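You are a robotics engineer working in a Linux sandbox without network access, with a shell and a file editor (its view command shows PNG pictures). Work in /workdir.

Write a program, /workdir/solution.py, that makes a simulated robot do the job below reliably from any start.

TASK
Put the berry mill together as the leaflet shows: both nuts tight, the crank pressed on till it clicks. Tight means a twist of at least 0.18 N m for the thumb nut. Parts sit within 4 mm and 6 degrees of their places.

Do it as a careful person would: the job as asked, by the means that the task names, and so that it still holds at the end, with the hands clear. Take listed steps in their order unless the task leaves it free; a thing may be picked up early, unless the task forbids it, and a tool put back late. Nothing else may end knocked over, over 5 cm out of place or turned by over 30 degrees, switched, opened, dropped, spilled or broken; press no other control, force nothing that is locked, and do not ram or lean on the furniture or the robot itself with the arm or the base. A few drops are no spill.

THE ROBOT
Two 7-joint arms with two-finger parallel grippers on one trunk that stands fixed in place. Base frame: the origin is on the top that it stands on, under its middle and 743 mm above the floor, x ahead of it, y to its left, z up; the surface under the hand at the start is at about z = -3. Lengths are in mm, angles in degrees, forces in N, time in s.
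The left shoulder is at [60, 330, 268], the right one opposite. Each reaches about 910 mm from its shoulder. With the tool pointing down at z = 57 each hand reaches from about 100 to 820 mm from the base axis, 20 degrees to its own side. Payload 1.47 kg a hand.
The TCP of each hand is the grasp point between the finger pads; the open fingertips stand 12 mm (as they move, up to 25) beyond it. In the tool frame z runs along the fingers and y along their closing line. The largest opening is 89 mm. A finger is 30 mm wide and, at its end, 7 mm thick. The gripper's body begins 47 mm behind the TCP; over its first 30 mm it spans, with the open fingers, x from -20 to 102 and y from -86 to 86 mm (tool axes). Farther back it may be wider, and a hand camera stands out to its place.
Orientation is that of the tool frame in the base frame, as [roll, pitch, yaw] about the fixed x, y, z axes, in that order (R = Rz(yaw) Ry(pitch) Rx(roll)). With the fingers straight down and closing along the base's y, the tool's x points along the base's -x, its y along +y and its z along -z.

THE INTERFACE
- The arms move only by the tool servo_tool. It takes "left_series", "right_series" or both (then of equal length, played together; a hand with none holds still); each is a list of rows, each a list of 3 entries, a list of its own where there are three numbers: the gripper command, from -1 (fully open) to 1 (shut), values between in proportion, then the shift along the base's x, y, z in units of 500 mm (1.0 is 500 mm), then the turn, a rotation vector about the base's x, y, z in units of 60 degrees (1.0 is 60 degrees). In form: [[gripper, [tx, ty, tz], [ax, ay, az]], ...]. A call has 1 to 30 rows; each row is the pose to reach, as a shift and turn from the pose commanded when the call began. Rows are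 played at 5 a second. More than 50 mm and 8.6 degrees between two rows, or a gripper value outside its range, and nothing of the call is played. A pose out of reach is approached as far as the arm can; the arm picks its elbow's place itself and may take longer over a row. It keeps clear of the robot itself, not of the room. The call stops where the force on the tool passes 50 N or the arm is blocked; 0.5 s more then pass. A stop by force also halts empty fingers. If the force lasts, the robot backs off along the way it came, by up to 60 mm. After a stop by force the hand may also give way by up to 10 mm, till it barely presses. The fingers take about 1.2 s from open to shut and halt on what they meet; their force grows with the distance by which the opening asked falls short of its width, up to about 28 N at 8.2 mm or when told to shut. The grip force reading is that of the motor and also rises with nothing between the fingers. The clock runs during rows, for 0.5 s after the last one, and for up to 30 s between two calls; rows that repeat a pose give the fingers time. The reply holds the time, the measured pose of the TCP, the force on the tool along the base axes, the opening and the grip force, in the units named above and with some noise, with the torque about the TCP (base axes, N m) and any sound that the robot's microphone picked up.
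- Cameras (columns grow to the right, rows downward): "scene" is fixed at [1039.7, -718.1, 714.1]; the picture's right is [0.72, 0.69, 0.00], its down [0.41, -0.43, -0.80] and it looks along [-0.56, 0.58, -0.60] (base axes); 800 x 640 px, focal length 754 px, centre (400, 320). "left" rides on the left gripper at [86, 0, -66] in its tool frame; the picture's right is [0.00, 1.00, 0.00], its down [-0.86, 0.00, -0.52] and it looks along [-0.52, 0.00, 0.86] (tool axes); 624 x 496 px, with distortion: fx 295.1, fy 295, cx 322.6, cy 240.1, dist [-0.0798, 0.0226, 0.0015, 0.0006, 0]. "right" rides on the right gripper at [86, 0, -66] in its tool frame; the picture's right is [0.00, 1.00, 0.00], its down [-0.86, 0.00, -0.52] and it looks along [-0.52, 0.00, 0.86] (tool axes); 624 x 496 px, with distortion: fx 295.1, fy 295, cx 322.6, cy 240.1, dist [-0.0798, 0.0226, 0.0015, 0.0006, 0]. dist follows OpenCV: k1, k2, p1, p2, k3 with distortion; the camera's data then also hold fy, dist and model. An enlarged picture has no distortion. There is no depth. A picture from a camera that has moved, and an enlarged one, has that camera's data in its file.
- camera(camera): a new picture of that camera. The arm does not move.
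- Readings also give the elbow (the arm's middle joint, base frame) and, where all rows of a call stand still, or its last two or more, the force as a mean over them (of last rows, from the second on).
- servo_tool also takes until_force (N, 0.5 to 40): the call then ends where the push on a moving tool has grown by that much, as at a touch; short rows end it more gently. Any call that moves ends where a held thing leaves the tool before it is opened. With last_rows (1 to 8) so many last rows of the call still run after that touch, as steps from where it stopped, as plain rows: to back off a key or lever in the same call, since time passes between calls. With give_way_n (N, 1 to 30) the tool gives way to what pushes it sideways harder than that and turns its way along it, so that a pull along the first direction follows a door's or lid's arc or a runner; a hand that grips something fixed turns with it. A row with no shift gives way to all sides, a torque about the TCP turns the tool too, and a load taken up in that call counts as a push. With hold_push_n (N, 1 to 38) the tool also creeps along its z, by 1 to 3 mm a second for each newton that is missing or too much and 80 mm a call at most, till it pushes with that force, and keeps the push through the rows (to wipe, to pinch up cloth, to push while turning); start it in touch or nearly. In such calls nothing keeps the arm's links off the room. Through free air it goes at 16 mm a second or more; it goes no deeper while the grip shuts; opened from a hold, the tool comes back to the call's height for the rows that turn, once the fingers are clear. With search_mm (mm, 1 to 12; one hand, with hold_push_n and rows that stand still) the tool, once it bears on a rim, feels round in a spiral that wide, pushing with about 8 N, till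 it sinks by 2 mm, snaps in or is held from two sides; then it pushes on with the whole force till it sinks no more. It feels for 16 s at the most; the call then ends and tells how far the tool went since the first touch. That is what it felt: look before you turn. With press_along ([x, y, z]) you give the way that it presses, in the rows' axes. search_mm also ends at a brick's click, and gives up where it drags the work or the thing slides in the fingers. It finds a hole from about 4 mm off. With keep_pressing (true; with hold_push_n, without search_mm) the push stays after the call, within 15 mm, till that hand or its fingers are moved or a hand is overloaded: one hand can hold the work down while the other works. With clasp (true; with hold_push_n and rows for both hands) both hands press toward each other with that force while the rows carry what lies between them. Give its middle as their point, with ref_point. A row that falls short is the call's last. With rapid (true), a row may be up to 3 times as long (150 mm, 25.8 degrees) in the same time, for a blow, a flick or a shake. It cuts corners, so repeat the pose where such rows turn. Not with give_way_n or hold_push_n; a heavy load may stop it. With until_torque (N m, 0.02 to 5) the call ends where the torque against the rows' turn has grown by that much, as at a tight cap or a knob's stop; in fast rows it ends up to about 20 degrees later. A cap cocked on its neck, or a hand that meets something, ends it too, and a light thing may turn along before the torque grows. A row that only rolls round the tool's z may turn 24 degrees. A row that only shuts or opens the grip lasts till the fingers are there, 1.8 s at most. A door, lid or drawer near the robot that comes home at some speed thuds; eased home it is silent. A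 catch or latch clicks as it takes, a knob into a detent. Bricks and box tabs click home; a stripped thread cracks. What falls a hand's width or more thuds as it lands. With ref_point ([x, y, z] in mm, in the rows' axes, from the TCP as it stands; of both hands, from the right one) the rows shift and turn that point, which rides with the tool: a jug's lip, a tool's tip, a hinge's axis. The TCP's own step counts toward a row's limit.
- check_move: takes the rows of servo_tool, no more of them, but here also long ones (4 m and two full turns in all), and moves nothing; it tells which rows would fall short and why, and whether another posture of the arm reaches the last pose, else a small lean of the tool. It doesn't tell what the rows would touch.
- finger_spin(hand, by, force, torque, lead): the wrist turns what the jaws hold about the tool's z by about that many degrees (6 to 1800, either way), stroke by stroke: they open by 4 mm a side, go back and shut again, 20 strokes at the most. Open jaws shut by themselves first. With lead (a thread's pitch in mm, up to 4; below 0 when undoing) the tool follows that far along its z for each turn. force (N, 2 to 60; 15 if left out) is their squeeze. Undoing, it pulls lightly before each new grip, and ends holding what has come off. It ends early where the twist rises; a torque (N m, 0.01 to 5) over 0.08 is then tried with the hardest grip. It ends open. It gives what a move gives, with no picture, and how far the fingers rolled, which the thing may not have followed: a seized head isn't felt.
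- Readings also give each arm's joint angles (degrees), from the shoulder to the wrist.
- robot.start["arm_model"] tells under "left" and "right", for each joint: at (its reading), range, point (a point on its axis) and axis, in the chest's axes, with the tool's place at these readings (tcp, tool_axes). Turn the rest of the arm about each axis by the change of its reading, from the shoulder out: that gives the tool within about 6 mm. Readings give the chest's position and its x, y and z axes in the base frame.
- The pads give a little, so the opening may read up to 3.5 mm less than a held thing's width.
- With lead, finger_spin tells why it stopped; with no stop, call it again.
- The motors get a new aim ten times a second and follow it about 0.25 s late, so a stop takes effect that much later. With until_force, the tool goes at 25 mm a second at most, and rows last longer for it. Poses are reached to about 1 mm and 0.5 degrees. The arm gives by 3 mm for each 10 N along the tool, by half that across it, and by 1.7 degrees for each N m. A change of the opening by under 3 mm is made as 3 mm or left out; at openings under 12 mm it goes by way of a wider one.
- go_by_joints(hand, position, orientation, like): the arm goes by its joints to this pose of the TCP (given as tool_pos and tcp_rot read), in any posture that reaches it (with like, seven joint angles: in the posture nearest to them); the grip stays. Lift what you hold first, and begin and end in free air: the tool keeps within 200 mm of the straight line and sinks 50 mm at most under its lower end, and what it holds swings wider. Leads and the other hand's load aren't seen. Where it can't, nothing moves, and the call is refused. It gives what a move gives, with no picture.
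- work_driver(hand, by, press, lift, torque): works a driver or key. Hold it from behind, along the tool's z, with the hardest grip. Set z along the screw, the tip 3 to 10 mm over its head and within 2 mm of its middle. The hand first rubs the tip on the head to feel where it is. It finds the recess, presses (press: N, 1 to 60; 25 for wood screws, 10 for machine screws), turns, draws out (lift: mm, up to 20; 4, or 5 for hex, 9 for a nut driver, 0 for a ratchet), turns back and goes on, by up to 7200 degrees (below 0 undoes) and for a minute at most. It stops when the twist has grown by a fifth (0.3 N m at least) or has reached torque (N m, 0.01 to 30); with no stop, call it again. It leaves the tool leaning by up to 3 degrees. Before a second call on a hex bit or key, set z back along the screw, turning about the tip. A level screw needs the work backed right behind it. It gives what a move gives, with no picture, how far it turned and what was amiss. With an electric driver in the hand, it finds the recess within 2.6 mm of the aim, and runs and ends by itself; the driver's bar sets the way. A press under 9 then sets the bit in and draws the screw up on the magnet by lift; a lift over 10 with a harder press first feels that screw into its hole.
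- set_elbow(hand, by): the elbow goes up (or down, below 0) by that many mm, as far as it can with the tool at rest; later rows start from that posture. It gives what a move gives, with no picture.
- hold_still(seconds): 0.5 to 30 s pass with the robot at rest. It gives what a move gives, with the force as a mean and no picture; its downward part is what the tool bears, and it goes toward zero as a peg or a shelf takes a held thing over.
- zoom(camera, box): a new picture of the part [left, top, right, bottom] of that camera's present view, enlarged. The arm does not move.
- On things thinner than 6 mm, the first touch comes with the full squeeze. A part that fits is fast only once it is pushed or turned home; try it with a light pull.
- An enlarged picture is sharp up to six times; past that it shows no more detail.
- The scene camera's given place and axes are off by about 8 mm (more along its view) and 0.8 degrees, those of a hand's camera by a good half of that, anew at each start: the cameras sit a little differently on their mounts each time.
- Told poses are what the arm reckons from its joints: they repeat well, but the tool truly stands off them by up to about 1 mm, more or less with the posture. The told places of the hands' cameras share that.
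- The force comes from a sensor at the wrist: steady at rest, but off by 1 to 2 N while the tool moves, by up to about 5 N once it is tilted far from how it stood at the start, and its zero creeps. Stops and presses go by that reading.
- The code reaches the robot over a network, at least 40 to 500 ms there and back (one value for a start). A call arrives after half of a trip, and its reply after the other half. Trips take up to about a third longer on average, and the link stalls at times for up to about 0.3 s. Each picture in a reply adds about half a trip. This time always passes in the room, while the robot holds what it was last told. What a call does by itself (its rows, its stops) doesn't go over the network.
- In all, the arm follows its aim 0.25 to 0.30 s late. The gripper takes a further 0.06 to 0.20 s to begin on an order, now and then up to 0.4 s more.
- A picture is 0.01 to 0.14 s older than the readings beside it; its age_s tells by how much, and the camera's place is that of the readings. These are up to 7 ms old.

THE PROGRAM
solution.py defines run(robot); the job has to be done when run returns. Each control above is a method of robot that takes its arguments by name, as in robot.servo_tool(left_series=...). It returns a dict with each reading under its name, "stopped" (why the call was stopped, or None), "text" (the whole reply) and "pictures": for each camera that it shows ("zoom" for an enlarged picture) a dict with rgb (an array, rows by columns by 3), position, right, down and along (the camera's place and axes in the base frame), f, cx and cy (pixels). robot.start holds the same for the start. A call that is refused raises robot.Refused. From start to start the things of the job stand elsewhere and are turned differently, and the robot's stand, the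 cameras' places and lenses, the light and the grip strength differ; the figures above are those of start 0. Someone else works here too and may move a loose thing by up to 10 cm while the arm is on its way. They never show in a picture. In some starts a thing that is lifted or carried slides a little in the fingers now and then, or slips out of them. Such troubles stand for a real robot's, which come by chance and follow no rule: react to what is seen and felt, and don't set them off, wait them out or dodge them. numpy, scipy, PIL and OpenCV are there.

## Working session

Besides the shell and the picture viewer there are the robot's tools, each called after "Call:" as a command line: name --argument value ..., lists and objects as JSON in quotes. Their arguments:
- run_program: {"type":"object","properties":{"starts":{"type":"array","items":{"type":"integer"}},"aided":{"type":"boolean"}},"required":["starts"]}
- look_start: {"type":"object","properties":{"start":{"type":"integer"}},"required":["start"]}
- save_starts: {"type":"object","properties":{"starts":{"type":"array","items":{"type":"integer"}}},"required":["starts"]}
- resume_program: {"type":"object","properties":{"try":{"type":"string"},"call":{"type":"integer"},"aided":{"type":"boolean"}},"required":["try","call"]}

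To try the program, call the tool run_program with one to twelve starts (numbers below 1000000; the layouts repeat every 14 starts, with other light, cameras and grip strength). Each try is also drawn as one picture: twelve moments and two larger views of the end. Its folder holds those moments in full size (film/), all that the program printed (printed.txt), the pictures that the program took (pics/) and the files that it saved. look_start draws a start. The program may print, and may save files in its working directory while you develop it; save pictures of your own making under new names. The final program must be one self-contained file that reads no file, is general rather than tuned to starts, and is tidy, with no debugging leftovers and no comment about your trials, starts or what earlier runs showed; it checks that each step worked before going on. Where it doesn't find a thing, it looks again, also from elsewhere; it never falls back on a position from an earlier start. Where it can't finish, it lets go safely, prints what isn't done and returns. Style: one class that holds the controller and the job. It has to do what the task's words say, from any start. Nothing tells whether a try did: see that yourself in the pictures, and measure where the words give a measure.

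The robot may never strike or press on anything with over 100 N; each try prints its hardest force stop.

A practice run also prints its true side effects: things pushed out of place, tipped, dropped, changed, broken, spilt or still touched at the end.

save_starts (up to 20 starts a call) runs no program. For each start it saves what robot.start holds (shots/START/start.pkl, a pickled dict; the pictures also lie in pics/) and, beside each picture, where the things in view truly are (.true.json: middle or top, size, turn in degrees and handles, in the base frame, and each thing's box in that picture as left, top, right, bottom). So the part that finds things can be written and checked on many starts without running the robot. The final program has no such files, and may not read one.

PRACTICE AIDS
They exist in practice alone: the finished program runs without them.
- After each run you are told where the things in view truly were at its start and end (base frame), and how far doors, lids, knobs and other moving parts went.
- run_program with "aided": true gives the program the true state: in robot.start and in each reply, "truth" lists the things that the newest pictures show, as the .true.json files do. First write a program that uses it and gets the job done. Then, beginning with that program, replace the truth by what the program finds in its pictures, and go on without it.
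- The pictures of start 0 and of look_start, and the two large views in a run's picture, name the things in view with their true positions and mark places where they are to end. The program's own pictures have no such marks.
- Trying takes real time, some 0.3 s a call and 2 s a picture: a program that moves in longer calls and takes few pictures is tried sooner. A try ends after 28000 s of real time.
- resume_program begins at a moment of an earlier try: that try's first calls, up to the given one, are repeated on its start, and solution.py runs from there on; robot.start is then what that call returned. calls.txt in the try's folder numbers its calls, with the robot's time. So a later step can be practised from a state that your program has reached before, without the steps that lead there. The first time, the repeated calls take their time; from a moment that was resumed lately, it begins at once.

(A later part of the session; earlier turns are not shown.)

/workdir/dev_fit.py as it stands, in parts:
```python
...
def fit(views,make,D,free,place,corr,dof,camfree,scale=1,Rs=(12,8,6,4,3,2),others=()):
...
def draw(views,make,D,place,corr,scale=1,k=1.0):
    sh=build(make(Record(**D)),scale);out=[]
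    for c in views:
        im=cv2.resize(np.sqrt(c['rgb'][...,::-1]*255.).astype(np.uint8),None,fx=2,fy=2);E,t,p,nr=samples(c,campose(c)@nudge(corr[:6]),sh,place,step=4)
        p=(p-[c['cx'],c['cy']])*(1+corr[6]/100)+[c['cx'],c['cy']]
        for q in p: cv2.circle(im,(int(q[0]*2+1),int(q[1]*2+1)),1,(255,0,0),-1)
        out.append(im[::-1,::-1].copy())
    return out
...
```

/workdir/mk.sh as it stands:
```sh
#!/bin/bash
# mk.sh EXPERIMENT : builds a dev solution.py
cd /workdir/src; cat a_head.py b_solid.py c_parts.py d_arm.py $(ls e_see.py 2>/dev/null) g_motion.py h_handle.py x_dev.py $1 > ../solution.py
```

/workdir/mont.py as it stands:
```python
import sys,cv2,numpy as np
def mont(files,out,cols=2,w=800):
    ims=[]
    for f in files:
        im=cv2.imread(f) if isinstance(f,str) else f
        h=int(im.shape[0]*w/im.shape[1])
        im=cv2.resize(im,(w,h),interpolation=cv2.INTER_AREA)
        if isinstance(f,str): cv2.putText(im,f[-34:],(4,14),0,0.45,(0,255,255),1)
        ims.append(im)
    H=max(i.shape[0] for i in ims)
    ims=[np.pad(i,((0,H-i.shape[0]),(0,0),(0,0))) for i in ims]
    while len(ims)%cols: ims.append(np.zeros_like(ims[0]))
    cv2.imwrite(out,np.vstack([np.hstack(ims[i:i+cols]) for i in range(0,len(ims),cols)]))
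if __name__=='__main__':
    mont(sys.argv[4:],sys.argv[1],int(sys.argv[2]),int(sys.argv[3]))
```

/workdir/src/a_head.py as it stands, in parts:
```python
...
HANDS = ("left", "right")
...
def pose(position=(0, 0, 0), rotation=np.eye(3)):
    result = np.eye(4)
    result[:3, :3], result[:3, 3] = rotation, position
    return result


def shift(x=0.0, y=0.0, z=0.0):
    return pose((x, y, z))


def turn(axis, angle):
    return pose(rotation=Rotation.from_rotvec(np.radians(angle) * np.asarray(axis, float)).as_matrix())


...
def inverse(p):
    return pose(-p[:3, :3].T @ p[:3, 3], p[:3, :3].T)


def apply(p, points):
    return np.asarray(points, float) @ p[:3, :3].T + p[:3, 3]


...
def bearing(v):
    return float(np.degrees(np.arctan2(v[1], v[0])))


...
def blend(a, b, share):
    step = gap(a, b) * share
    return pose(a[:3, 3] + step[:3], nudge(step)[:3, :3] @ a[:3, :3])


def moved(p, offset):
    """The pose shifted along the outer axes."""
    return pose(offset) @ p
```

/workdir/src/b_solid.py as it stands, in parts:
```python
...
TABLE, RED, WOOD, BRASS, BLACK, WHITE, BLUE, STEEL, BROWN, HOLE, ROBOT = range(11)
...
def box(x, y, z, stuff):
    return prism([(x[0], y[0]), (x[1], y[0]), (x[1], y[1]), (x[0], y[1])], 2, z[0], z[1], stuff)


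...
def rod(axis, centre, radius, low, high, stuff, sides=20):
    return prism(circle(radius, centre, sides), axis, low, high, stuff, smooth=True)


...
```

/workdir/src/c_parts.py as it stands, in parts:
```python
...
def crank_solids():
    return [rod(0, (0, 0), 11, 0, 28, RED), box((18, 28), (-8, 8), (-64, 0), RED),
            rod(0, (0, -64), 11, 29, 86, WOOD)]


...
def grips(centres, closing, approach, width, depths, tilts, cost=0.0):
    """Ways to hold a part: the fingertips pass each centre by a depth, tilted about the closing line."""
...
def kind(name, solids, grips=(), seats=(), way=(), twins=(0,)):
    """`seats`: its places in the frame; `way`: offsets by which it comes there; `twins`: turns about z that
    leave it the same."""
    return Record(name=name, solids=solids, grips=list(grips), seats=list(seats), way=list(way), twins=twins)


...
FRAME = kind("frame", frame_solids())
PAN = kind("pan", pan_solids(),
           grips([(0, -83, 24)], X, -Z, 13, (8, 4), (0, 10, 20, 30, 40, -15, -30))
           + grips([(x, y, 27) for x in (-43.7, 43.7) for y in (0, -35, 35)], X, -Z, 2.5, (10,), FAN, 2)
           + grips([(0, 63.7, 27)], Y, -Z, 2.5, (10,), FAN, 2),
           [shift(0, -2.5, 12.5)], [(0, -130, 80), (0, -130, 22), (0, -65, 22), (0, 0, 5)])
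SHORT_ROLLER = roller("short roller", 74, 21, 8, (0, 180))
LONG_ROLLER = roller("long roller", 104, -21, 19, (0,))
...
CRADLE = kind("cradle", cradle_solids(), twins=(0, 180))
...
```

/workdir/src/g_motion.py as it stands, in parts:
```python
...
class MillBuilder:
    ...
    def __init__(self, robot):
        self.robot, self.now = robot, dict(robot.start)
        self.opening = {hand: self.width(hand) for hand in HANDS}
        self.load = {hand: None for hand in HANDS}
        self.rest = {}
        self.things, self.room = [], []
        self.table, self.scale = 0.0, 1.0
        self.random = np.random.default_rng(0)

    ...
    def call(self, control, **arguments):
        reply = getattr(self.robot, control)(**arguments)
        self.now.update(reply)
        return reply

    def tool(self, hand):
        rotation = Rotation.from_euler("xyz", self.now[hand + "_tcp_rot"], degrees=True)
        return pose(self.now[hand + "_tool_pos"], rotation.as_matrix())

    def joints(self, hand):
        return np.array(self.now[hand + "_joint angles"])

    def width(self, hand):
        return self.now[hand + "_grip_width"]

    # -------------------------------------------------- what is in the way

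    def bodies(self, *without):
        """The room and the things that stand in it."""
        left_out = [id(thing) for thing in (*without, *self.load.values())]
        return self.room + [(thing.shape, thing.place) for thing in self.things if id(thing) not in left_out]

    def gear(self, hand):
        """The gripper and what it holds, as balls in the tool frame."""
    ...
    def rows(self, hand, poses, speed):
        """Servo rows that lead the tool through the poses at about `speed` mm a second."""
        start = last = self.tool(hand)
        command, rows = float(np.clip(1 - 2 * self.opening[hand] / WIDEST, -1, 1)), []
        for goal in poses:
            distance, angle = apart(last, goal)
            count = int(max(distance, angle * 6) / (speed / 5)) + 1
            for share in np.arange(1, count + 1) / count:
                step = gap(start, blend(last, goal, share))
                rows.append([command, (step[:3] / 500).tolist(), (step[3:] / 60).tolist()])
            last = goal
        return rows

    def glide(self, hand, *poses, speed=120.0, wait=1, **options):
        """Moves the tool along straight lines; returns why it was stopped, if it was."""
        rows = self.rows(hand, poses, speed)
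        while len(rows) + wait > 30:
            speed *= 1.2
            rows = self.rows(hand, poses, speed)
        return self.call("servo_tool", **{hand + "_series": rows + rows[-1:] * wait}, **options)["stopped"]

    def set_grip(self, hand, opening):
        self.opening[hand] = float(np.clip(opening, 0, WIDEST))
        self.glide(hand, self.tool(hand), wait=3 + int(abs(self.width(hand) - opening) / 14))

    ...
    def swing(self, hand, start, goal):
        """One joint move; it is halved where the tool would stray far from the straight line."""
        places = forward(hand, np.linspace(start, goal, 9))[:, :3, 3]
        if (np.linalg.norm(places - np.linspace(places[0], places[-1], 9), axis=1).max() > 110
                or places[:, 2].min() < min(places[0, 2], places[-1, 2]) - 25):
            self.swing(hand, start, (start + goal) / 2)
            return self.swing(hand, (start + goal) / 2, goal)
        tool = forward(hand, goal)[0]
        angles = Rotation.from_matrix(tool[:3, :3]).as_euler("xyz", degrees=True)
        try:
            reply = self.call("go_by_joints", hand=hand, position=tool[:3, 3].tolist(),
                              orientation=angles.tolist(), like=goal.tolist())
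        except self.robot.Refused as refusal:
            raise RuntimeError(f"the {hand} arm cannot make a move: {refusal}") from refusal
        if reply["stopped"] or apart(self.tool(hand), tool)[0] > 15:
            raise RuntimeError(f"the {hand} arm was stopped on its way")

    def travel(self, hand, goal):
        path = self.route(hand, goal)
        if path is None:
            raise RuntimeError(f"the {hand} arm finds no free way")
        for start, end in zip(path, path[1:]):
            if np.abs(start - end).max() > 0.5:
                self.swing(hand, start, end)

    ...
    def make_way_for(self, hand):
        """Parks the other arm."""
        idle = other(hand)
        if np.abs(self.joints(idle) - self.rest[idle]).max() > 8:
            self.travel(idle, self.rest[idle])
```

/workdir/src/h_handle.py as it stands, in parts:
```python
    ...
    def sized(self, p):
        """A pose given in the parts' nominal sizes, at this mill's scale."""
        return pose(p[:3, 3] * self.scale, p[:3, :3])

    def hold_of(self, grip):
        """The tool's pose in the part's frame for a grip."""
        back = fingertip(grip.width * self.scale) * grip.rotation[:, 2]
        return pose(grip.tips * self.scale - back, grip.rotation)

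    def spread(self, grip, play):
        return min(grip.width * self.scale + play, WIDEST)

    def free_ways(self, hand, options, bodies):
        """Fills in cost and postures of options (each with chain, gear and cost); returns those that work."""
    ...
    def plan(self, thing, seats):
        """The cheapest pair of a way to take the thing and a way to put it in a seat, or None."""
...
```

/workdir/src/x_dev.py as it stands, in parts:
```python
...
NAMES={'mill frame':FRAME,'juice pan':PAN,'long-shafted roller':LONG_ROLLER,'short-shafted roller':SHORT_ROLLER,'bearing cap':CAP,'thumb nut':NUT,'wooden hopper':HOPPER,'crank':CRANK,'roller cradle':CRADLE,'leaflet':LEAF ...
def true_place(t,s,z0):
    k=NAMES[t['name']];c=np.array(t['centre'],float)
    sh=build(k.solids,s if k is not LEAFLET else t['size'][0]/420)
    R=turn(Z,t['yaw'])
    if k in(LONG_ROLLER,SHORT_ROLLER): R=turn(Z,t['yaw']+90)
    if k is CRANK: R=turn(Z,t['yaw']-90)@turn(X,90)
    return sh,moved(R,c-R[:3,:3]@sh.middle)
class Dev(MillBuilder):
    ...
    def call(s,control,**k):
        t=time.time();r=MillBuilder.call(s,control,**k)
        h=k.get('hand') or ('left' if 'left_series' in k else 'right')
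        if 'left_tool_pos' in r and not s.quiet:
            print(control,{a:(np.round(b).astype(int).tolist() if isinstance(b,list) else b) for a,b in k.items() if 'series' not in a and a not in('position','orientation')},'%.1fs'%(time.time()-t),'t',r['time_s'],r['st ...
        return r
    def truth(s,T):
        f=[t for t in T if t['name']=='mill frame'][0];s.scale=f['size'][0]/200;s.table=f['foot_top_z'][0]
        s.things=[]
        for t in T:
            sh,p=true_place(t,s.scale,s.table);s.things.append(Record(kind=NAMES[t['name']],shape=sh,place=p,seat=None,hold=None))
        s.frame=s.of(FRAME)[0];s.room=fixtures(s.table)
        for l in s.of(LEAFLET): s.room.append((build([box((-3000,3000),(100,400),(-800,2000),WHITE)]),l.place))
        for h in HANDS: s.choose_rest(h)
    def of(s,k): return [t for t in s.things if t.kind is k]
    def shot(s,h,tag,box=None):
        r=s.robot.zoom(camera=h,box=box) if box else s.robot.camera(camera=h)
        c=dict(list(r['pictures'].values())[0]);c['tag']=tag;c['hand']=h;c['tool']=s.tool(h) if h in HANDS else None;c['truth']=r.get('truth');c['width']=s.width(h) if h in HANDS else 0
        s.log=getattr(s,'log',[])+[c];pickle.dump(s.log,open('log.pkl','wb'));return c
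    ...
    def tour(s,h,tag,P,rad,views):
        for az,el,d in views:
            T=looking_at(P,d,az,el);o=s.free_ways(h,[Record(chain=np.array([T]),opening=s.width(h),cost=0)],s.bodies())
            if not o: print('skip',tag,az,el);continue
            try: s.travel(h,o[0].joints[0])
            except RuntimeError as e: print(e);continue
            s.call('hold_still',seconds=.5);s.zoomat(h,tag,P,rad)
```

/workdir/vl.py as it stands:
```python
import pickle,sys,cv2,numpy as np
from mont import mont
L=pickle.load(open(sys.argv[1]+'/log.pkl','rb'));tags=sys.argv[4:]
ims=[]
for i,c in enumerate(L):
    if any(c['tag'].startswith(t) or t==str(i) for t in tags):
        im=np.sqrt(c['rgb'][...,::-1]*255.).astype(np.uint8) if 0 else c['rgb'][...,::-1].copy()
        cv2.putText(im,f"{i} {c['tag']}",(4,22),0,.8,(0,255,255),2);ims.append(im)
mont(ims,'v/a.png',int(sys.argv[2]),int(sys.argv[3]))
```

View /workdir/v/a.png

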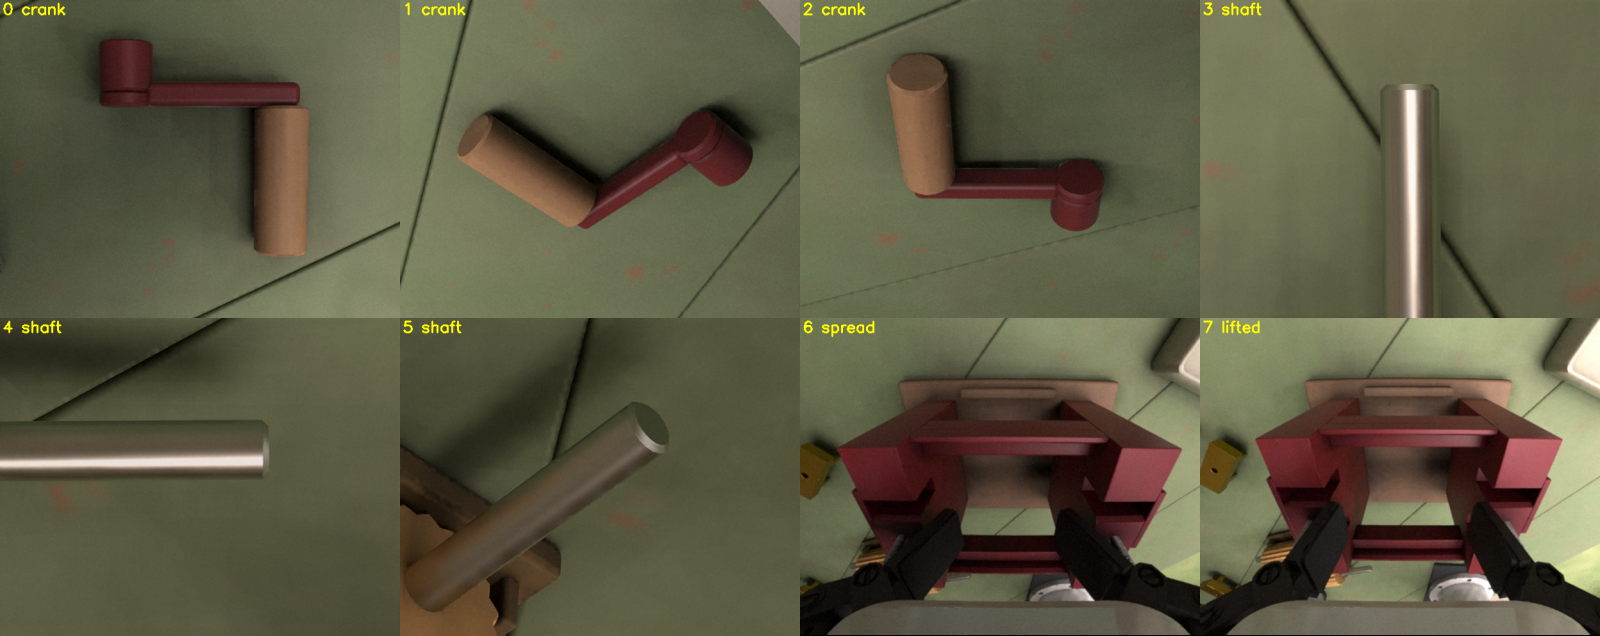

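```bash
cd /workdir
cat > src/x2.py <<'E'
def run(robot):
    m=Dev(robot);m.truth(robot.start['truth'])
    m.make_way_for('right');h='right'
    for name,G in (('wide',grips([(-58,22,121.4)],Y,-Z,72,(12,),(0,))),('wall',grips([(-64,0,121.4)],X,-Z,32,(32,),(0,))),('rail',grips([(0,-50.5,99)],Y,-Z,15,(16,),(0,)))):
        F=m.frame.place;best=[];sg=1 if name!='wall' else -1
        for g in G:
            hold=m.hold_of(g);at=F@hold
            ch=np.array([moved(at,[0,0,90]),at]+[F@turn(Z,sg*a)@hold for a in(25,50)])
            best+=m.free_ways(h,[Record(chain=ch,opening=m.spread(g,5 if name=='wide' else 16),cost=0)],m.bodies(m.frame))
        o=min(best,key=lambda o:o.cost);print(name);m.set_grip(h,o.opening);m.travel(h,o.joints[0]);m.glide(h,moved(o.chain[1],[0,0,35]));m.glide(h,o.chain[1],until_force=6)
        m.set_grip(h,0);m.shot(h,'grip')
        if name=='wall':
            for i in range(3): m.glide(h,moved(m.tool(h),[0,0,7]),speed=10);m.call('hold_still',seconds=1);print(m.shot(h,'lifted')['truth'][0])
            m.glide(h,o.chain[1],speed=15)
        for p in o.chain[2:]: m.glide(h,p,speed=60,wait=0)
        m.set_grip(h,o.opening);m.glide(h,moved(m.tool(h),[0,0,110]));T=m.shot('scene','dragged')['truth'];f=[t for t in T+m.shot(h,'d')['truth'] if t['name']=='mill frame'][0];print(f)
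        m.frame.place=true_place(f,m.scale,m.table)[1]
E
./mk.sh x2.py
cat > t6.py <<'E'
exec(open('dev_fit.py').read())
L=pickle.load(open('runs/008_start12/log.pkl','rb'))
def mk(d): return [rod(0,(0,0),d.r,0,d.x1,RED),box((d.a0,d.x1),(-d.w,d.w),(-d.al,-d.r*.8),RED),rod(0,(0,-d.L),d.hr,d.x1,d.x2,WOOD)]
D=dict(r=11,x1=28,a0=18,w=7,al=72,L=64,hr=11,x2=86)
P=moved(turn(Z,-150)@turn(X,90),[0,0,0]);P=moved(P,np.array([693,-88,5.4])-P[:3,:3]@np.array([43,0,-32])*.95)
V=L[:3];corr=np.zeros(7)
D,P,corr=fit(V,mk,D,[],P,corr,[0,1,2,5],0,.95,(40,25,16,10))
D,P,corr=fit(V,mk,D,list(D),P,corr,[0,1,2,3,4,5],6,.95,(16,10,6,4,3,3))
mont(draw(V,mk,D,P,corr,.95),'v/a.png',3,530)
print(Rotation.from_matrix((inverse(turn(Z,-150))@P)[:3,:3]).as_euler('xyz',degrees=True))
for c in L[3:6]: print(c['f'],np.linalg.norm(np.array(c['position'])-[122+75*.375,-81-75*.927,19]))
E
python t6.py
```

```text
n 653 med 2.07 pos [719.45 -39.46  -5.95] rpy [  90.      0.   -150.09] corr [0. 0. 0. 0. 0. 0. 0.]
{'r': 11.0, 'x1': 28.0, 'a0': 18.0, 'w': 7.0, 'al': 72.0, 'L': 64.0, 'hr': 11.0, 'x2': 86.0}
n 701 med 0.33 pos [715.   -42.91   6.84] rpy [  89.13    0.49 -152.94] corr [ 4.64  6.11 -5.9   0.18 -1.71  2.48  0.  ]
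{'r': 10.79, 'x1': 26.03, 'a0': 16.49, 'w': 5.18, 'al': 70.14, 'L': 64.15, 'hr': 11.0, 'x2': 86.0}
[89.12793709  0.49114091 -2.94035393]
2057.1 202.0613180447955
2267.5 221.11791254893848
2267.5 221.75659234845762
```

Call:
run_program --starts '[12]' --aided true

```text
start 12: the program ran to its end; ended at 82 s after 47 calls; force stops 0; side effects: none; picture: runs/009_start12/film.png
truly, at the start (base frame, mm): mill frame middle [355.0, -199.0, 62.0], turned -85.0 degrees; juice pan middle [469.0, -398.0, 12.0], turned -15.0 degrees; long-shafted roller middle [122.0, -81.0, 21.0], turned -158.0 degrees; short-shafted roller middle [180.0, -41.0, 21.0], turned -158.0 degrees; bearing cap middle [23.0, 148.0, 8.0], turned -62.0 degrees; bearing cap middle [320.0, 16.0, 8.0], turned -128.0 degrees; wooden hopper middle [604.0, -566.0, 38.0], turned -135.0 degrees; thumb nut middle [276.0, 97.0, 3.0], turned -115.0 degrees; thumb nut middle [363.0, 49.0, 3.0], turned 78.0 degrees; crank middle [693.0, -88.0, 5.0], turned -60.0 degrees; leaflet middle [505.0, 165.0, 128.0], turned -39.0 degrees; roller cradle middle [147.0, -55.0, 5.0], turned -68.0 degrees
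truly, at the end (base frame, mm): mill frame middle [367.0, -214.0, 62.0], turned -47.0 degrees; juice pan middle [469.0, -398.0, 12.0], turned -15.0 degrees; long-shafted roller middle [122.0, -81.0, 21.0], turned -158.0 degrees; short-shafted roller middle [180.0, -41.0, 21.0], turned -158.0 degrees; bearing cap middle [23.0, 148.0, 8.0], turned -62.0 degrees; bearing cap middle [320.0, 16.0, 8.0], turned -128.0 degrees; wooden hopper middle [604.0, -566.0, 38.0], turned -135.0 degrees; thumb nut middle [276.0, 97.0, 3.0], turned -115.0 degrees; thumb nut middle [363.0, 49.0, 3.0], turned 78.0 degrees; crank middle [693.0, -88.0, 5.0], turned -60.0 degrees; leaflet middle [505.0, 165.0, 128.0], turned -39.0 degrees; roller cradle middle [147.0, -55.0, 5.0], turned -68.0 degrees
6, 0.0] w 30.3 28.3 q [34, -24, 1, 162, -1, 42, -13] []
servo_tool {} 3.3s t 52.2  r [322.4, -152.1, 109.4] [179.3, -1.0, 24.6] F [0.3, -2.0, -3.7] M [0.45, 0.12, 1.06] w 31.4 28.0 q [30, -19, 5, 158, 2, 40, 9] []
servo_tool {} 3.4s t 55.6  r [346.0, -147.1, 107.9] [179.9, -0.1, -1.2] F [-5.1, -3.0, 7.7] M [-0.38, 0.43, 1.32] w 38.5 28.1 q [24, -14, 8, 153, 3, 40, 32] []
servo_tool {} 1.7s t 57.5  r [348.2, -149.3, 103.7] [-179.1, 1.4, -4.0] F [-5.2, -6.2, 11.9] M [-0.3, 0.31, 0.03] w 48.5 4.9 q [24, -12, 7, 153, 5, 40, 32] []
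servo_tool {} 1.2s t 59.3  r [347.2, -147.7, 209.9] [-178.6, 1.0, -3.6] F [0.1, -0.3, 0.2] M [0.04, 0.02, 0.0] w 45.9 0.1 q [26, -24, 5, 144, 4, 61, 32] []
{'name': 'mill frame', 'centre': [356.0, -207.0, 62.0], 'size': [190.0, 142.0, 135.0], 'yaw': -78.0, 'tilt': 0, 'foot_top_z': [-5.0, 130.0]}
rail
servo_tool {} 1.1s t 61.6  r [347.2, -147.5, 209.7] [-178.6, 1.0, -3.6] F [0.0, 0.1, 0.2] M [-0.01, 0.01, 0.0] w 30.3 0.0 q [26, -24, 5, 144, 4, 61, 32] []
go_by_joints {'hand': 'right', 'like': [24, -38, 0, 157, 0, 62, -78]} 1.7s t 64.6  r [309.3, -217.2, 189.4] [-179.9, -0.2, 101.7] F [0.0, -0.2, 0.2] M [0.04, 0.01, 0.0] w 30.3 0.0 q [25, -38, -1, 157, 0, 62, -77] []
servo_tool {} 1.1s t 66.0  r [308.7, -216.8, 134.6] [-180.0, 0.3, 102.2] F [0.1, -0.1, 0.0] M [0.01, 0.02, 0.0] w 30.3 0.1 q [25, -33, -1, 163, -1, 50, -77] []
servo_tool {'until_force': 6} 1.3s t 68.2  r [309.5, -217.0, 99.8] [180.0, -0.2, 102.2] F [0.1, -0.2, 0.2] M [0.03, 0.02, 0.0] w 30.0 0.0 q [25, -27, -1, 166, -1, 41, -78] []
servo_tool {} 2.0s t 70.7  r [309.4, -217.0, 99.9] [-180.0, -0.2, 102.4] F [-0.2, -0.3, 0.2] M [-0.04, -0.01, 0.07] w 14.4 27.6 q [25, -27, -1, 166, -1, 41, -78] []
servo_tool {} 3.2s t 74.1  r [316.9, -235.6, 99.5] [179.9, -0.2, 124.8] F [-2.8, 3.5, 0.5] M [0.0, 0.07, -0.93] w 19.6 27.8 q [27, -27, -8, 166, -5, 41, -101] []
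servo_tool {} 3.5s t 77.6  r [334.1, -250.3, 98.4] [179.9, 0.3, 152.0] F [0.4, -2.8, -0.2] M [-0.17, 0.01, -1.02] w 25.9 28.1 q [31, -25, -16, 164, -10, 40, -128] []
servo_tool {} 1.9s t 80.0  r [334.5, -250.3, 98.5] [180.0, 0.4, 152.4] F [-0.1, -0.1, 0.2] M [0.01, -0.01, 0.0] w 30.3 0.0 q [31, -25, -16, 164, -11, 40, -128] []
servo_tool {} 1.1s t 81.8  r [334.1, -249.8, 209.6] [180.0, 0.4, 153.9] F [0.5, -0.2, 0.0] M [0.03, 0.07, 0.0] w 30.3 0.1 q [31, -38, -13, 152, -9, 65, -129] []
{'name': 'mill frame', 'centre': [367.0, -214.0, 62.0], 'size': [190.0, 142.0, 135.0], 'yaw': -47.0, 'tilt': 0, 'foot_top_z': [-5.0, 130.0]}
```

View /workdir/v/a.png

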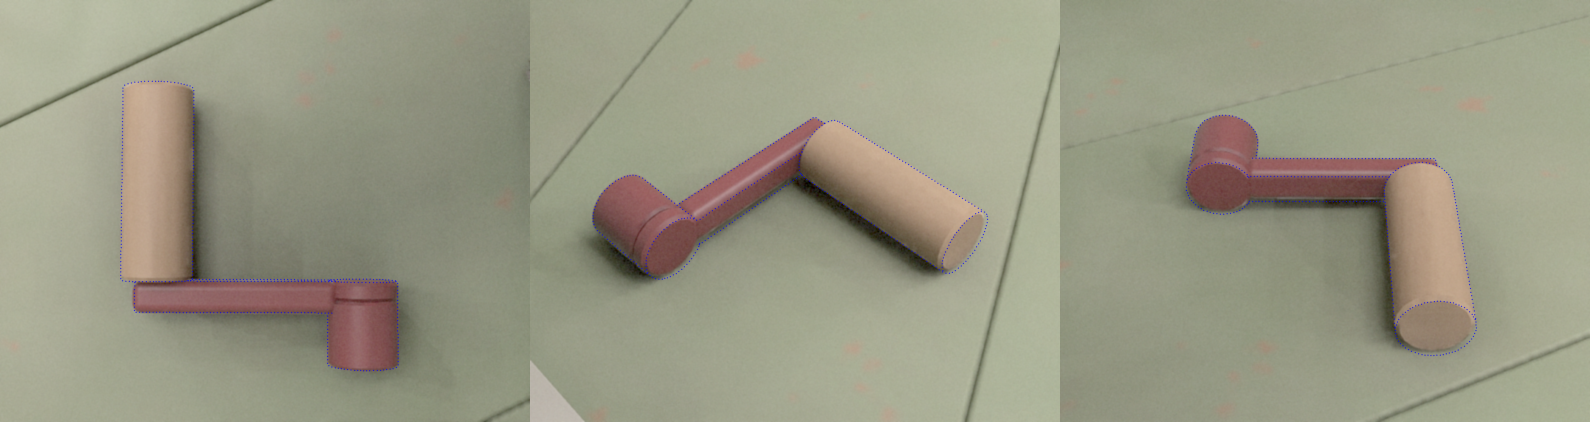

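```bash
cd /workdir; cut -c1-200 runs/009_start12/printed.txt | head -34
```

```text
go_by_joints {'hand': 'left', 'like': [10, -50, 0, 150, 0, 80, 0]} 1.9s t 3.4  l [292.3, 289.0, 266.9] [-179.9, 0.0, -10.0] F [0.0, -0.1, -0.1] M [0.02, 0.0, 0.0] w 88.8 0.0 q [10, -50, 0, 150, 0, 80,
wide
servo_tool {} 1.1s t 5.5  r [415.6, -437.3, 320.1] [180.0, 0.0, 179.9] F [-0.1, 0.3, 0.0] M [-0.04, -0.01, 0.0] w 72.9 0.0 q [-56, -25, 32, 122, 13, 80, 151] []
go_by_joints {'hand': 'right', 'like': [31, -19, 0, 140, 0, 59, 116]} 1.9s t 8.1  r [371.0, -142.1, 208.0] [180.0, 0.0, -85.1] F [0.3, -0.3, 0.4] M [0.04, 0.04, 0.0] w 72.9 0.2 q [29, -19, 2, 140, 1, 
servo_tool {} 0.9s t 9.7  r [371.0, -142.6, 152.8] [179.9, 0.0, -85.1] F [0.3, 0.4, -0.3] M [-0.06, 0.05, -0.01] w 72.9 0.0 q [28, -14, 3, 145, 1, 49, 116] []
servo_tool {'until_force': 6} 1.6s t 12.0 stopped in row 3 (right hand): the force on the tool changed by as much as was asked; the commanded pose now lies on the row's line, as far along as the tool 
servo_tool {} 2.6s t 15.0  r [370.2, -142.0, 121.4] [179.5, -0.1, -85.1] F [-5.4, -0.5, 8.3] M [-0.06, 0.67, 0.18] w 69.6 27.9 q [28, -10, 3, 147, 1, 44, 116] []
servo_tool {} 3.2s t 18.4  r [348.5, -139.7, 120.9] [179.7, 0.2, -62.7] F [-5.3, 1.5, 14.7] M [-0.24, 1.1, -1.53] w 72.9 28.1 q [31, -14, 2, 151, 1, 43, 95] []
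servo_tool {} 3.5s t 21.8  r [321.8, -150.6, 120.6] [179.7, -0.1, -36.2] F [-3.3, 0.1, 15.7] M [-0.78, 0.01, -2.41] w 72.9 27.8 q [35, -20, 0, 156, 0, 44, 71] []
servo_tool {} 1.2s t 23.3  r [320.1, -151.8, 119.6] [179.6, 0.0, -34.6] F [-5.9, -2.3, 15.5] M [-0.53, 0.51, -1.21] w 76.2 7.6 q [35, -20, -1, 156, 0, 44, 69] []
servo_tool {} 1.2s t 25.1  r [320.2, -151.6, 224.2] [-179.3, -0.1, -32.4] F [0.2, -0.5, 0.1] M [0.07, 0.04, 0.0] w 73.6 0.1 q [36, -31, -2, 146, -1, 64, 68] []
{'name': 'mill frame', 'centre': [345.0, -208.0, 62.0], 'size': [190.0, 142.0, 135.0], 'yaw': -42.0, 'tilt': 0, 'foot_top_z': [-5.0, 130.0]}
wall
servo_tool {} 1.2s t 27.7  r [320.1, -151.7, 224.0] [-179.3, -0.1, -32.4] F [0.2, 0.0, 0.1] M [-0.01, 0.04, 0.0] w 46.6 0.1 q [36, -31, -2, 146, -1, 64, 68] []
go_by_joints {'hand': 'right', 'like': [34, -35, 0, 153, 0, 61, -14]} 1.3s t 30.1  r [299.4, -167.1, 194.8] [-179.8, -0.1, 48.0] F [-0.3, -0.2, 0.2] M [0.02, -0.04, 0.0] w 46.6 0.1 q [35, -35, 0, 154,
servo_tool {} 0.8s t 31.6  r [300.3, -167.3, 140.5] [179.8, 0.1, 47.9] F [0.1, 0.1, 0.5] M [-0.01, 0.02, 0.01] w 46.6 0.1 q [34, -29, 0, 159, 0, 50, -13] []
servo_tool {'until_force': 6} 1.4s t 33.8  r [299.5, -167.7, 105.3] [179.8, 0.1, 47.9] F [0.3, 0.0, 0.2] M [0.0, 0.05, 0.0] w 46.6 0.1 q [34, -24, 0, 162, 0, 42, -13] []
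servo_tool {} 2.2s t 36.4  r [299.9, -168.1, 105.2] [179.7, 0.0, 47.6] F [2.3, -1.8, 0.1] M [-0.25, -0.33, -0.33] w 30.3 27.6 q [34, -24, 0, 163, 0, 42, -13] []
servo_tool {} 1.8s t 38.2  r [298.8, -168.1, 107.3] [-179.8, 0.3, 47.8] F [-0.2, -1.6, -12.5] M [-0.03, 0.24, 0.01] w 30.3 27.3 q [34, -24, 0, 162, 0, 42, -14] []
hold_still {'seconds': 1} 1.8s t 39.8  r [298.8, -168.3, 108.1] [-179.7, 0.3, 47.8] F [-1.5, -1.4, -12.4] M [0.03, 0.22, -0.25] w 30.3 27.6 q [34, -25, 0, 162, 0, 43, -14] []
{'name': 'mill frame', 'centre': [344.0, -208.0, 64.0], 'size': [190.0, 142.0, 135.0], 'yaw': -42.0, 'tilt': 1, 'foot_top_z': [-5.0, 133.0]}
servo_tool {} 1.7s t 41.5  r [298.0, -168.8, 112.3] [-178.4, 0.3, 48.2] F [0.1, -0.1, -18.0] M [0.61, 0.7, -0.03] w 30.3 28.0 q [35, -25, -2, 162, 1, 44, -16] []
hold_still {'seconds': 1} 1.4s t 43.1  r [298.0, -168.5, 112.6] [-178.5, 0.2, 48.1] F [0.0, 0.6, -18.0] M [0.61, 0.76, 0.02] w 30.3 27.7 q [35, -25, -1, 162, 1, 44, -16] []
{'name': 'mill frame', 'centre': [343.0, -207.0, 67.0], 'size': [190.0, 142.0, 135.0], 'yaw': -42.0, 'tilt': 3, 'foot_top_z': [-5.0, 138.0]}
servo_tool {} 1.7s t 45.0  r [297.9, -168.4, 124.9] [-179.0, 0.1, 48.2] F [0.3, 0.5, -19.0] M [0.61, 0.73, 0.0] w 32.6 28.4 q [34, -27, -1, 161, 1, 47, -15] []
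hold_still {'seconds': 1} 1.4s t 46.6  r [297.1, -168.7, 124.8] [-179.8, 0.2, 48.0] F [0.2, 0.1, -19.1] M [0.68, 0.84, 0.0] w 32.6 27.8 q [34, -28, 0, 161, 0, 47, -14] []
{'name': 'mill frame', 'centre': [340.0, -207.0, 74.0], 'size': [190.0, 142.0, 135.0], 'yaw': -42.0, 'tilt': 6, 'foot_top_z': [-2.0, 151.0]}
servo_tool {} 2.3s t 49.0  r [301.1, -166.0, 107.8] [179.0, -0.1, 48.1] F [0.0, 1.0, -13.1] M [0.28, 0.86, 0.0] w 30.3 28.3 q [34, -24, 1, 162, -1, 42, -13] []
servo_tool {} 3.3s t 52.2  r [322.4, -152.1, 109.4] [179.3, -1.0, 24.6] F [0.3, -2.0, -3.7] M [0.45, 0.12, 1.06] w 31.4 28.0 q [30, -19, 5, 158, 2, 40, 9] []
servo_tool {} 3.4s t 55.6  r [346.0, -147.1, 107.9] [179.9, -0.1, -1.2] F [-5.1, -3.0, 7.7] M [-0.38, 0.43, 1.32] w 38.5 28.1 q [24, -14, 8, 153, 3, 40, 32] []
servo_tool {} 1.7s t 57.5  r [348.2, -149.3, 103.7] [-179.1, 1.4, -4.0] F [-5.2, -6.2, 11.9] M [-0.3, 0.31, 0.03] w 48.5 4.9 q [24, -12, 7, 153, 5, 40, 32] []
servo_tool {} 1.2s t 59.3  r [347.2, -147.7, 209.9] [-178.6, 1.0, -3.6] F [0.1, -0.3, 0.2] M [0.04, 0.02, 0.0] w 45.9 0.1 q [26, -24, 5, 144, 4, 61, 32] []
{'name': 'mill frame', 'centre': [356.0, -207.0, 62.0], 'size': [190.0, 142.0, 135.0], 'yaw': -78.0, 'tilt': 0, 'foot_top_z': [-5.0, 130.0]}
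rail
```

```bash
cd /workdir
python - <<'E'
s=open('/workdir/src/g_motion.py').read()
s=s.replace("""        self.load = {hand""","""        self.aim = {hand: self.tool(hand) for hand in HANDS}
        self.load = {hand""")
s=s.replace("""        start = last = self.tool(hand)
""","""        start = last = self.aim[hand]
""")
s=s.replace("""        return self.call("servo_tool", **{hand + "_series": rows + rows[-1:] * wait}, **options)["stopped"]
""","""        stopped = self.call("servo_tool", **{hand + "_series": rows + rows[-1:] * wait}, **options)["stopped"]
        self.aim[hand] = self.unloaded(hand) if stopped or "hold_push_n" in options else poses[-1]
        return stopped
""")
s=s.replace("self.glide(hand, self.tool(hand), wait=3","self.glide(hand, self.aim[hand], wait=3")
s=s.replace("""        if reply["stopped"] or apart""","""        self.aim[hand] = self.tool(hand)
        if reply["stopped"] or apart""")
s=s.replace("""    # -------------------------------------------------- what is""",'''    def force(self, hand):
        return np.array(self.now[hand + "_force"])

    def unloaded(self, hand):
        """Where the tool would stand if nothing pushed it."""
        tool = self.tool(hand)
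        return tool @ pose(-(self.force(hand) @ tool[:3, :3]) * (0.15, 0.15, 0.3))

    # -------------------------------------------------- what is''')
open('/workdir/src/g_motion.py','w').write(s)
s=open('/workdir/src/c_parts.py').read()
s=s.replace("""    return [rod(0, (0, 0), 11, 0, 28, RED), box((18, 28), (-8, 8), (-64, 0), RED),
            rod(0, (0, -64), 11, 29, 86, WOOD)]""","""    return [rod(0, (0, 0), 11, 0, 27, RED), box((17.3, 27), (-5.5, 5.5), (-71, -9), RED),
            rod(0, (0, -64), 11, 27.3, 86, WOOD)]""")
open('/workdir/src/c_parts.py','w').write(s)
s=open('/workdir/src/x_dev.py').read()
s=s.replace("h=k.get('hand') or ('left' if 'left_series' in k else 'right')","h=k.get('hand') or ('left' if 'left_series' in k else 'right' if 'right_series' in k else getattr(s,'lasth','right'));s.lasth=h")
s=s.replace("r['stopped'] or ''","'STOP' if r['stopped'] else ''")
s=s.replace("print(control,{a:","print(control[:5],{a:").replace("not in('position','orientation')","not in('position','orientation','like','hand')").replace("'%.1fs'%(time.time()-t),'t',r['time_s'],","")
s+='''    def alltruth(s):
        T={}
        for c in('scene','left','right'):
            for t in s.robot.camera(camera=c)['truth']: T[t['name'],tuple(t['centre'])]=t
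        return list(T.values())
'''
open('/workdir/src/x_dev.py','w').write(s)
E
cat > src/x3.py <<'E'
def take(m,t,a):
    h=a.hand;m.make_way_for(h);m.set_grip(h,a.opening);m.travel(h,a.joints[0])
    m.shot(h,'pre '+t.kind.name)
    m.glide(h,a.chain[2]@shift(z=-20));m.glide(h,a.chain[2],until_force=8)
    m.set_grip(h,0)
    t.hold=inverse(a.chain[2])@t.place@turn(Z,a.twin);m.load[h]=t
    m.glide(h,moved(m.aim[h],[0,0,80]),speed=80)
    m.call('hold_still',seconds=1);c=m.shot(h,'held '+t.kind.name);print(m.now[h+'_mean force'],'exp',apply(m.tool(h)@t.hold,t.shape.middle).round(1),[x for x in c['truth'] if NAMES[x['name']] is t.kind])
def release(m,h,t,w,place):
    m.set_grip(h,w);m.load[h]=None;t.place=place
    m.glide(h,m.aim[h]@shift(z=-70),speed=80)
    c=m.shot(h,'put '+t.kind.name);print('goal',apply(place,t.shape.middle).round(1),[x for x in c['truth'] if NAMES[x['name']] in (t.kind,FRAME)])
def reframe(m,h):
    f=[t for t in m.shot(h,'frame')['truth'] if t['name']=='mill frame'][0];print(f)
    m.frame.place=true_place(f,m.scale,m.table)[1]
def run(robot):
    m=Dev(robot);m.truth(robot.start['truth'])
    m.make_way_for('right');h='right';F=m.frame.place;best=[]
    for g in grips([(-58,22,121.4)],Y,-Z,72,(6,),(0,)):
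        hold=m.hold_of(g);at=F@hold
        ch=np.array([moved(at,[0,0,90]),at]+[moved(F@turn(Z,a)@hold,[a*.6,a*.8,2]) for a in(15,30,45)])
        best+=m.free_ways(h,[Record(chain=ch,opening=m.spread(g,4),cost=0)],m.bodies(m.frame))
    o=min(best,key=lambda o:o.cost);m.set_grip(h,o.opening);m.travel(h,o.joints[0]);m.glide(h,moved(o.chain[1],[0,0,20]));m.glide(h,o.chain[1],until_force=6)
    m.set_grip(h,0);m.glide(h,*o.chain[2:],speed=80);m.set_grip(h,o.opening);m.glide(h,moved(m.aim[h],[0,0,110]));reframe(m,h)
    for k in (PAN,SHORT_ROLLER,LONG_ROLLER):
        t=m.of(k)[0];a,b=m.plan(t,k.seats);h=a.hand
        take(m,t,a);m.travel(h,b.joints[0]);m.shot(h,'hover')
        m.glide(h,*b.chain[1:-2],speed=80)
        m.glide(h,b.chain[-2],until_force=4);m.shot(h,'in')
        if k is PAN: m.glide(h,moved(m.aim[h],[0,0,-7]),speed=15,until_force=3)
        release(m,h,t,b.opening+(10 if k is PAN else 1),m.frame.place@m.sized(b.seat))
    c=m.of(CRADLE)[0];y=bearing(c.place[:3,0]);m.tour(h,'cradle',c.place[:3,3],85,[(y,88,260),(y+90,60,280),(y-90,60,280),(y+45,60,280),(y-45,60,280)])
E
./mk.sh x3.py
```

```text
(no output)
```

Call:
run_program --starts '[12]' --aided true

```text
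start 12: the program crashed; ended at 23 s after 10 calls; force stops 0; side effects: none; picture: runs/010_start12/film.png
truly, at the start (base frame, mm): mill frame middle [355.0, -199.0, 62.0], turned -85.0 degrees; juice pan middle [469.0, -398.0, 12.0], turned -15.0 degrees; long-shafted roller middle [122.0, -81.0, 21.0], turned -158.0 degrees; short-shafted roller middle [180.0, -41.0, 21.0], turned -158.0 degrees; bearing cap middle [23.0, 148.0, 8.0], turned -62.0 degrees; bearing cap middle [320.0, 16.0, 8.0], turned -128.0 degrees; wooden hopper middle [604.0, -566.0, 38.0], turned -135.0 degrees; thumb nut middle [276.0, 97.0, 3.0], turned -115.0 degrees; thumb nut middle [363.0, 49.0, 3.0], turned 78.0 degrees; crank middle [693.0, -88.0, 5.0], turned -60.0 degrees; leaflet middle [505.0, 165.0, 128.0], turned -39.0 degrees; roller cradle middle [147.0, -55.0, 5.0], turned -68.0 degrees
truly, at the end (base frame, mm): mill frame middle [374.0, -172.0, 62.0], turned -49.0 degrees; juice pan middle [469.0, -398.0, 12.0], turned -15.0 degrees; long-shafted roller middle [122.0, -81.0, 21.0], turned -158.0 degrees; short-shafted roller middle [180.0, -41.0, 21.0], turned -158.0 degrees; bearing cap middle [23.0, 148.0, 8.0], turned -62.0 degrees; bearing cap middle [320.0, 16.0, 8.0], turned -128.0 degrees; wooden hopper middle [604.0, -566.0, 38.0], turned -135.0 degrees; thumb nut middle [276.0, 97.0, 3.0], turned -115.0 degrees; thumb nut middle [363.0, 49.0, 3.0], turned 78.0 degrees; crank middle [693.0, -88.0, 5.0], turned -60.0 degrees; leaflet middle [505.0, 165.0, 128.0], turned -39.0 degrees; roller cradle middle [147.0, -55.0, 5.0], turned -68.0 degrees
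go_by {}  l [292.3, 288.9, 266.4] [-179.9, -0.1, -10.1] F [0.0, -0.1, -0.1] M [0.02, -0.01, 0.0] w 88.8 0.0 q [10, -50, 0, 150, 0, 80, 0] []
servo {}  r [415.6, -437.3, 320.1] [180.0, 0.0, 179.9] F [0.0, 0.0, 0.1] M [0.0, -0.01, 0.0] w 72.2 0.0 q [-56, -25, 32, 122, 13, 80, 151] []
go_by {}  r [370.9, -142.1, 213.6] [-179.9, 0.0, -84.8] F [-0.1, 0.1, 0.2] M [-0.01, 0.0, 0.0] w 72.2 0.1 q [29, -20, 2, 139, 1, 60, 115] []
servo {}  r [370.8, -142.4, 142.8] [179.9, 0.0, -85.4] F [0.1, -0.4, 0.2] M [0.05, 0.01, 0.0] w 72.2 0.1 q [28, -13, 3, 146, 1, 47, 116] []
servo {'until_force': 6}  r [371.2, -142.4, 123.6] [179.9, 0.0, -85.4] F [0.2, -0.1, -0.2] M [0.01, 0.03, 0.0] w 72.2 0.1 q [28, -11, 3, 148, 1, 44, 116] []
servo {}  r [370.8, -142.4, 123.5] [179.8, 0.0, -85.3] F [-1.2, 0.2, 1.0] M [0.11, 0.0, 0.32] w 69.6 27.9 q [28, -11, 3, 148, 1, 44, 116] []
servo {}  r [351.9, -113.9, 121.8] [179.8, 0.2, -41.2] F [-0.8, -5.6, -1.0] M [0.54, -0.18, -0.46] w 72.9 27.4 q [34, -11, 2, 148, 1, 43, 77] []
servo {}  r [351.2, -114.2, 123.2] [179.7, 0.2, -41.6] F [-0.4, -0.1, 2.4] M [-0.03, 0.21, -0.21] w 72.9 1.4 q [34, -11, 2, 148, 1, 44, 77] []
servo {}  r [353.0, -111.6, 235.8] [180.0, -0.1, -40.3] F [0.0, -0.1, -0.1] M [0.02, 0.01, -0.01] w 72.5 0.0 q [34, -20, 3, 136, 1, 64, 76] []
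{'name': 'mill frame', 'centre': [374.0, -172.0, 62.0], 'size': [190.0, 142.0, 135.0], 'yaw': -49.0, 'tilt': 0, 'foot_top_z': [-5.0, 130.0]}
Traceback (most recent call last):
  File "solution.py", line 837, in run
    t=m.of(k)[0];a,b=m.plan(t,k.seats);h=a.hand
                 ^^^
TypeError: cannot unpack non-iterable NoneType object
```

```bash
cd /workdir; python - <<'E'
s=open('/workdir/src/x3.py').read()
a=s.index("    m.make_way_for('right');h='right';F=");b=s.index("    for k in (PAN")
s=s[:a]+"""    m.make_way_for('right');h='right';F=m.frame.place;best=[];G=moved(turn(Z,5),[420,-160,m.table])
    for g in grips([(-58,22,121.4),(58,22,121.4),(-58,-22,121.4)],Y,-Z,72,(6,),(0,)):
        hold=m.hold_of(g);at=F@hold
        ch=np.array([moved(at,[0,0,90]),at]+[moved(blend(F,G,a)@hold,[0,0,3]) for a in(.2,.4,.6,.8,1)]+[moved(G@turn(Z,9)@hold,[0,0,3]),G@hold])
        best+=m.free_ways(h,[Record(chain=ch,opening=m.spread(g,4),cost=0)],m.bodies(m.frame))
    o=min(best,key=lambda o:o.cost);m.set_grip(h,o.opening);m.travel(h,o.joints[0]);m.glide(h,moved(o.chain[1],[0,0,20]));m.glide(h,o.chain[1],until_force=6)
    m.set_grip(h,0);m.glide(h,*o.chain[2:5],speed=80,wait=0);m.glide(h,*o.chain[5:],speed=80);m.set_grip(h,o.opening);m.glide(h,moved(m.aim[h],[0,0,110]));reframe(m,h)
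"""+s[b:]
open('/workdir/src/x3.py','w').write(s)
E
./mk.sh x3.py
```

```text
(no output)
```

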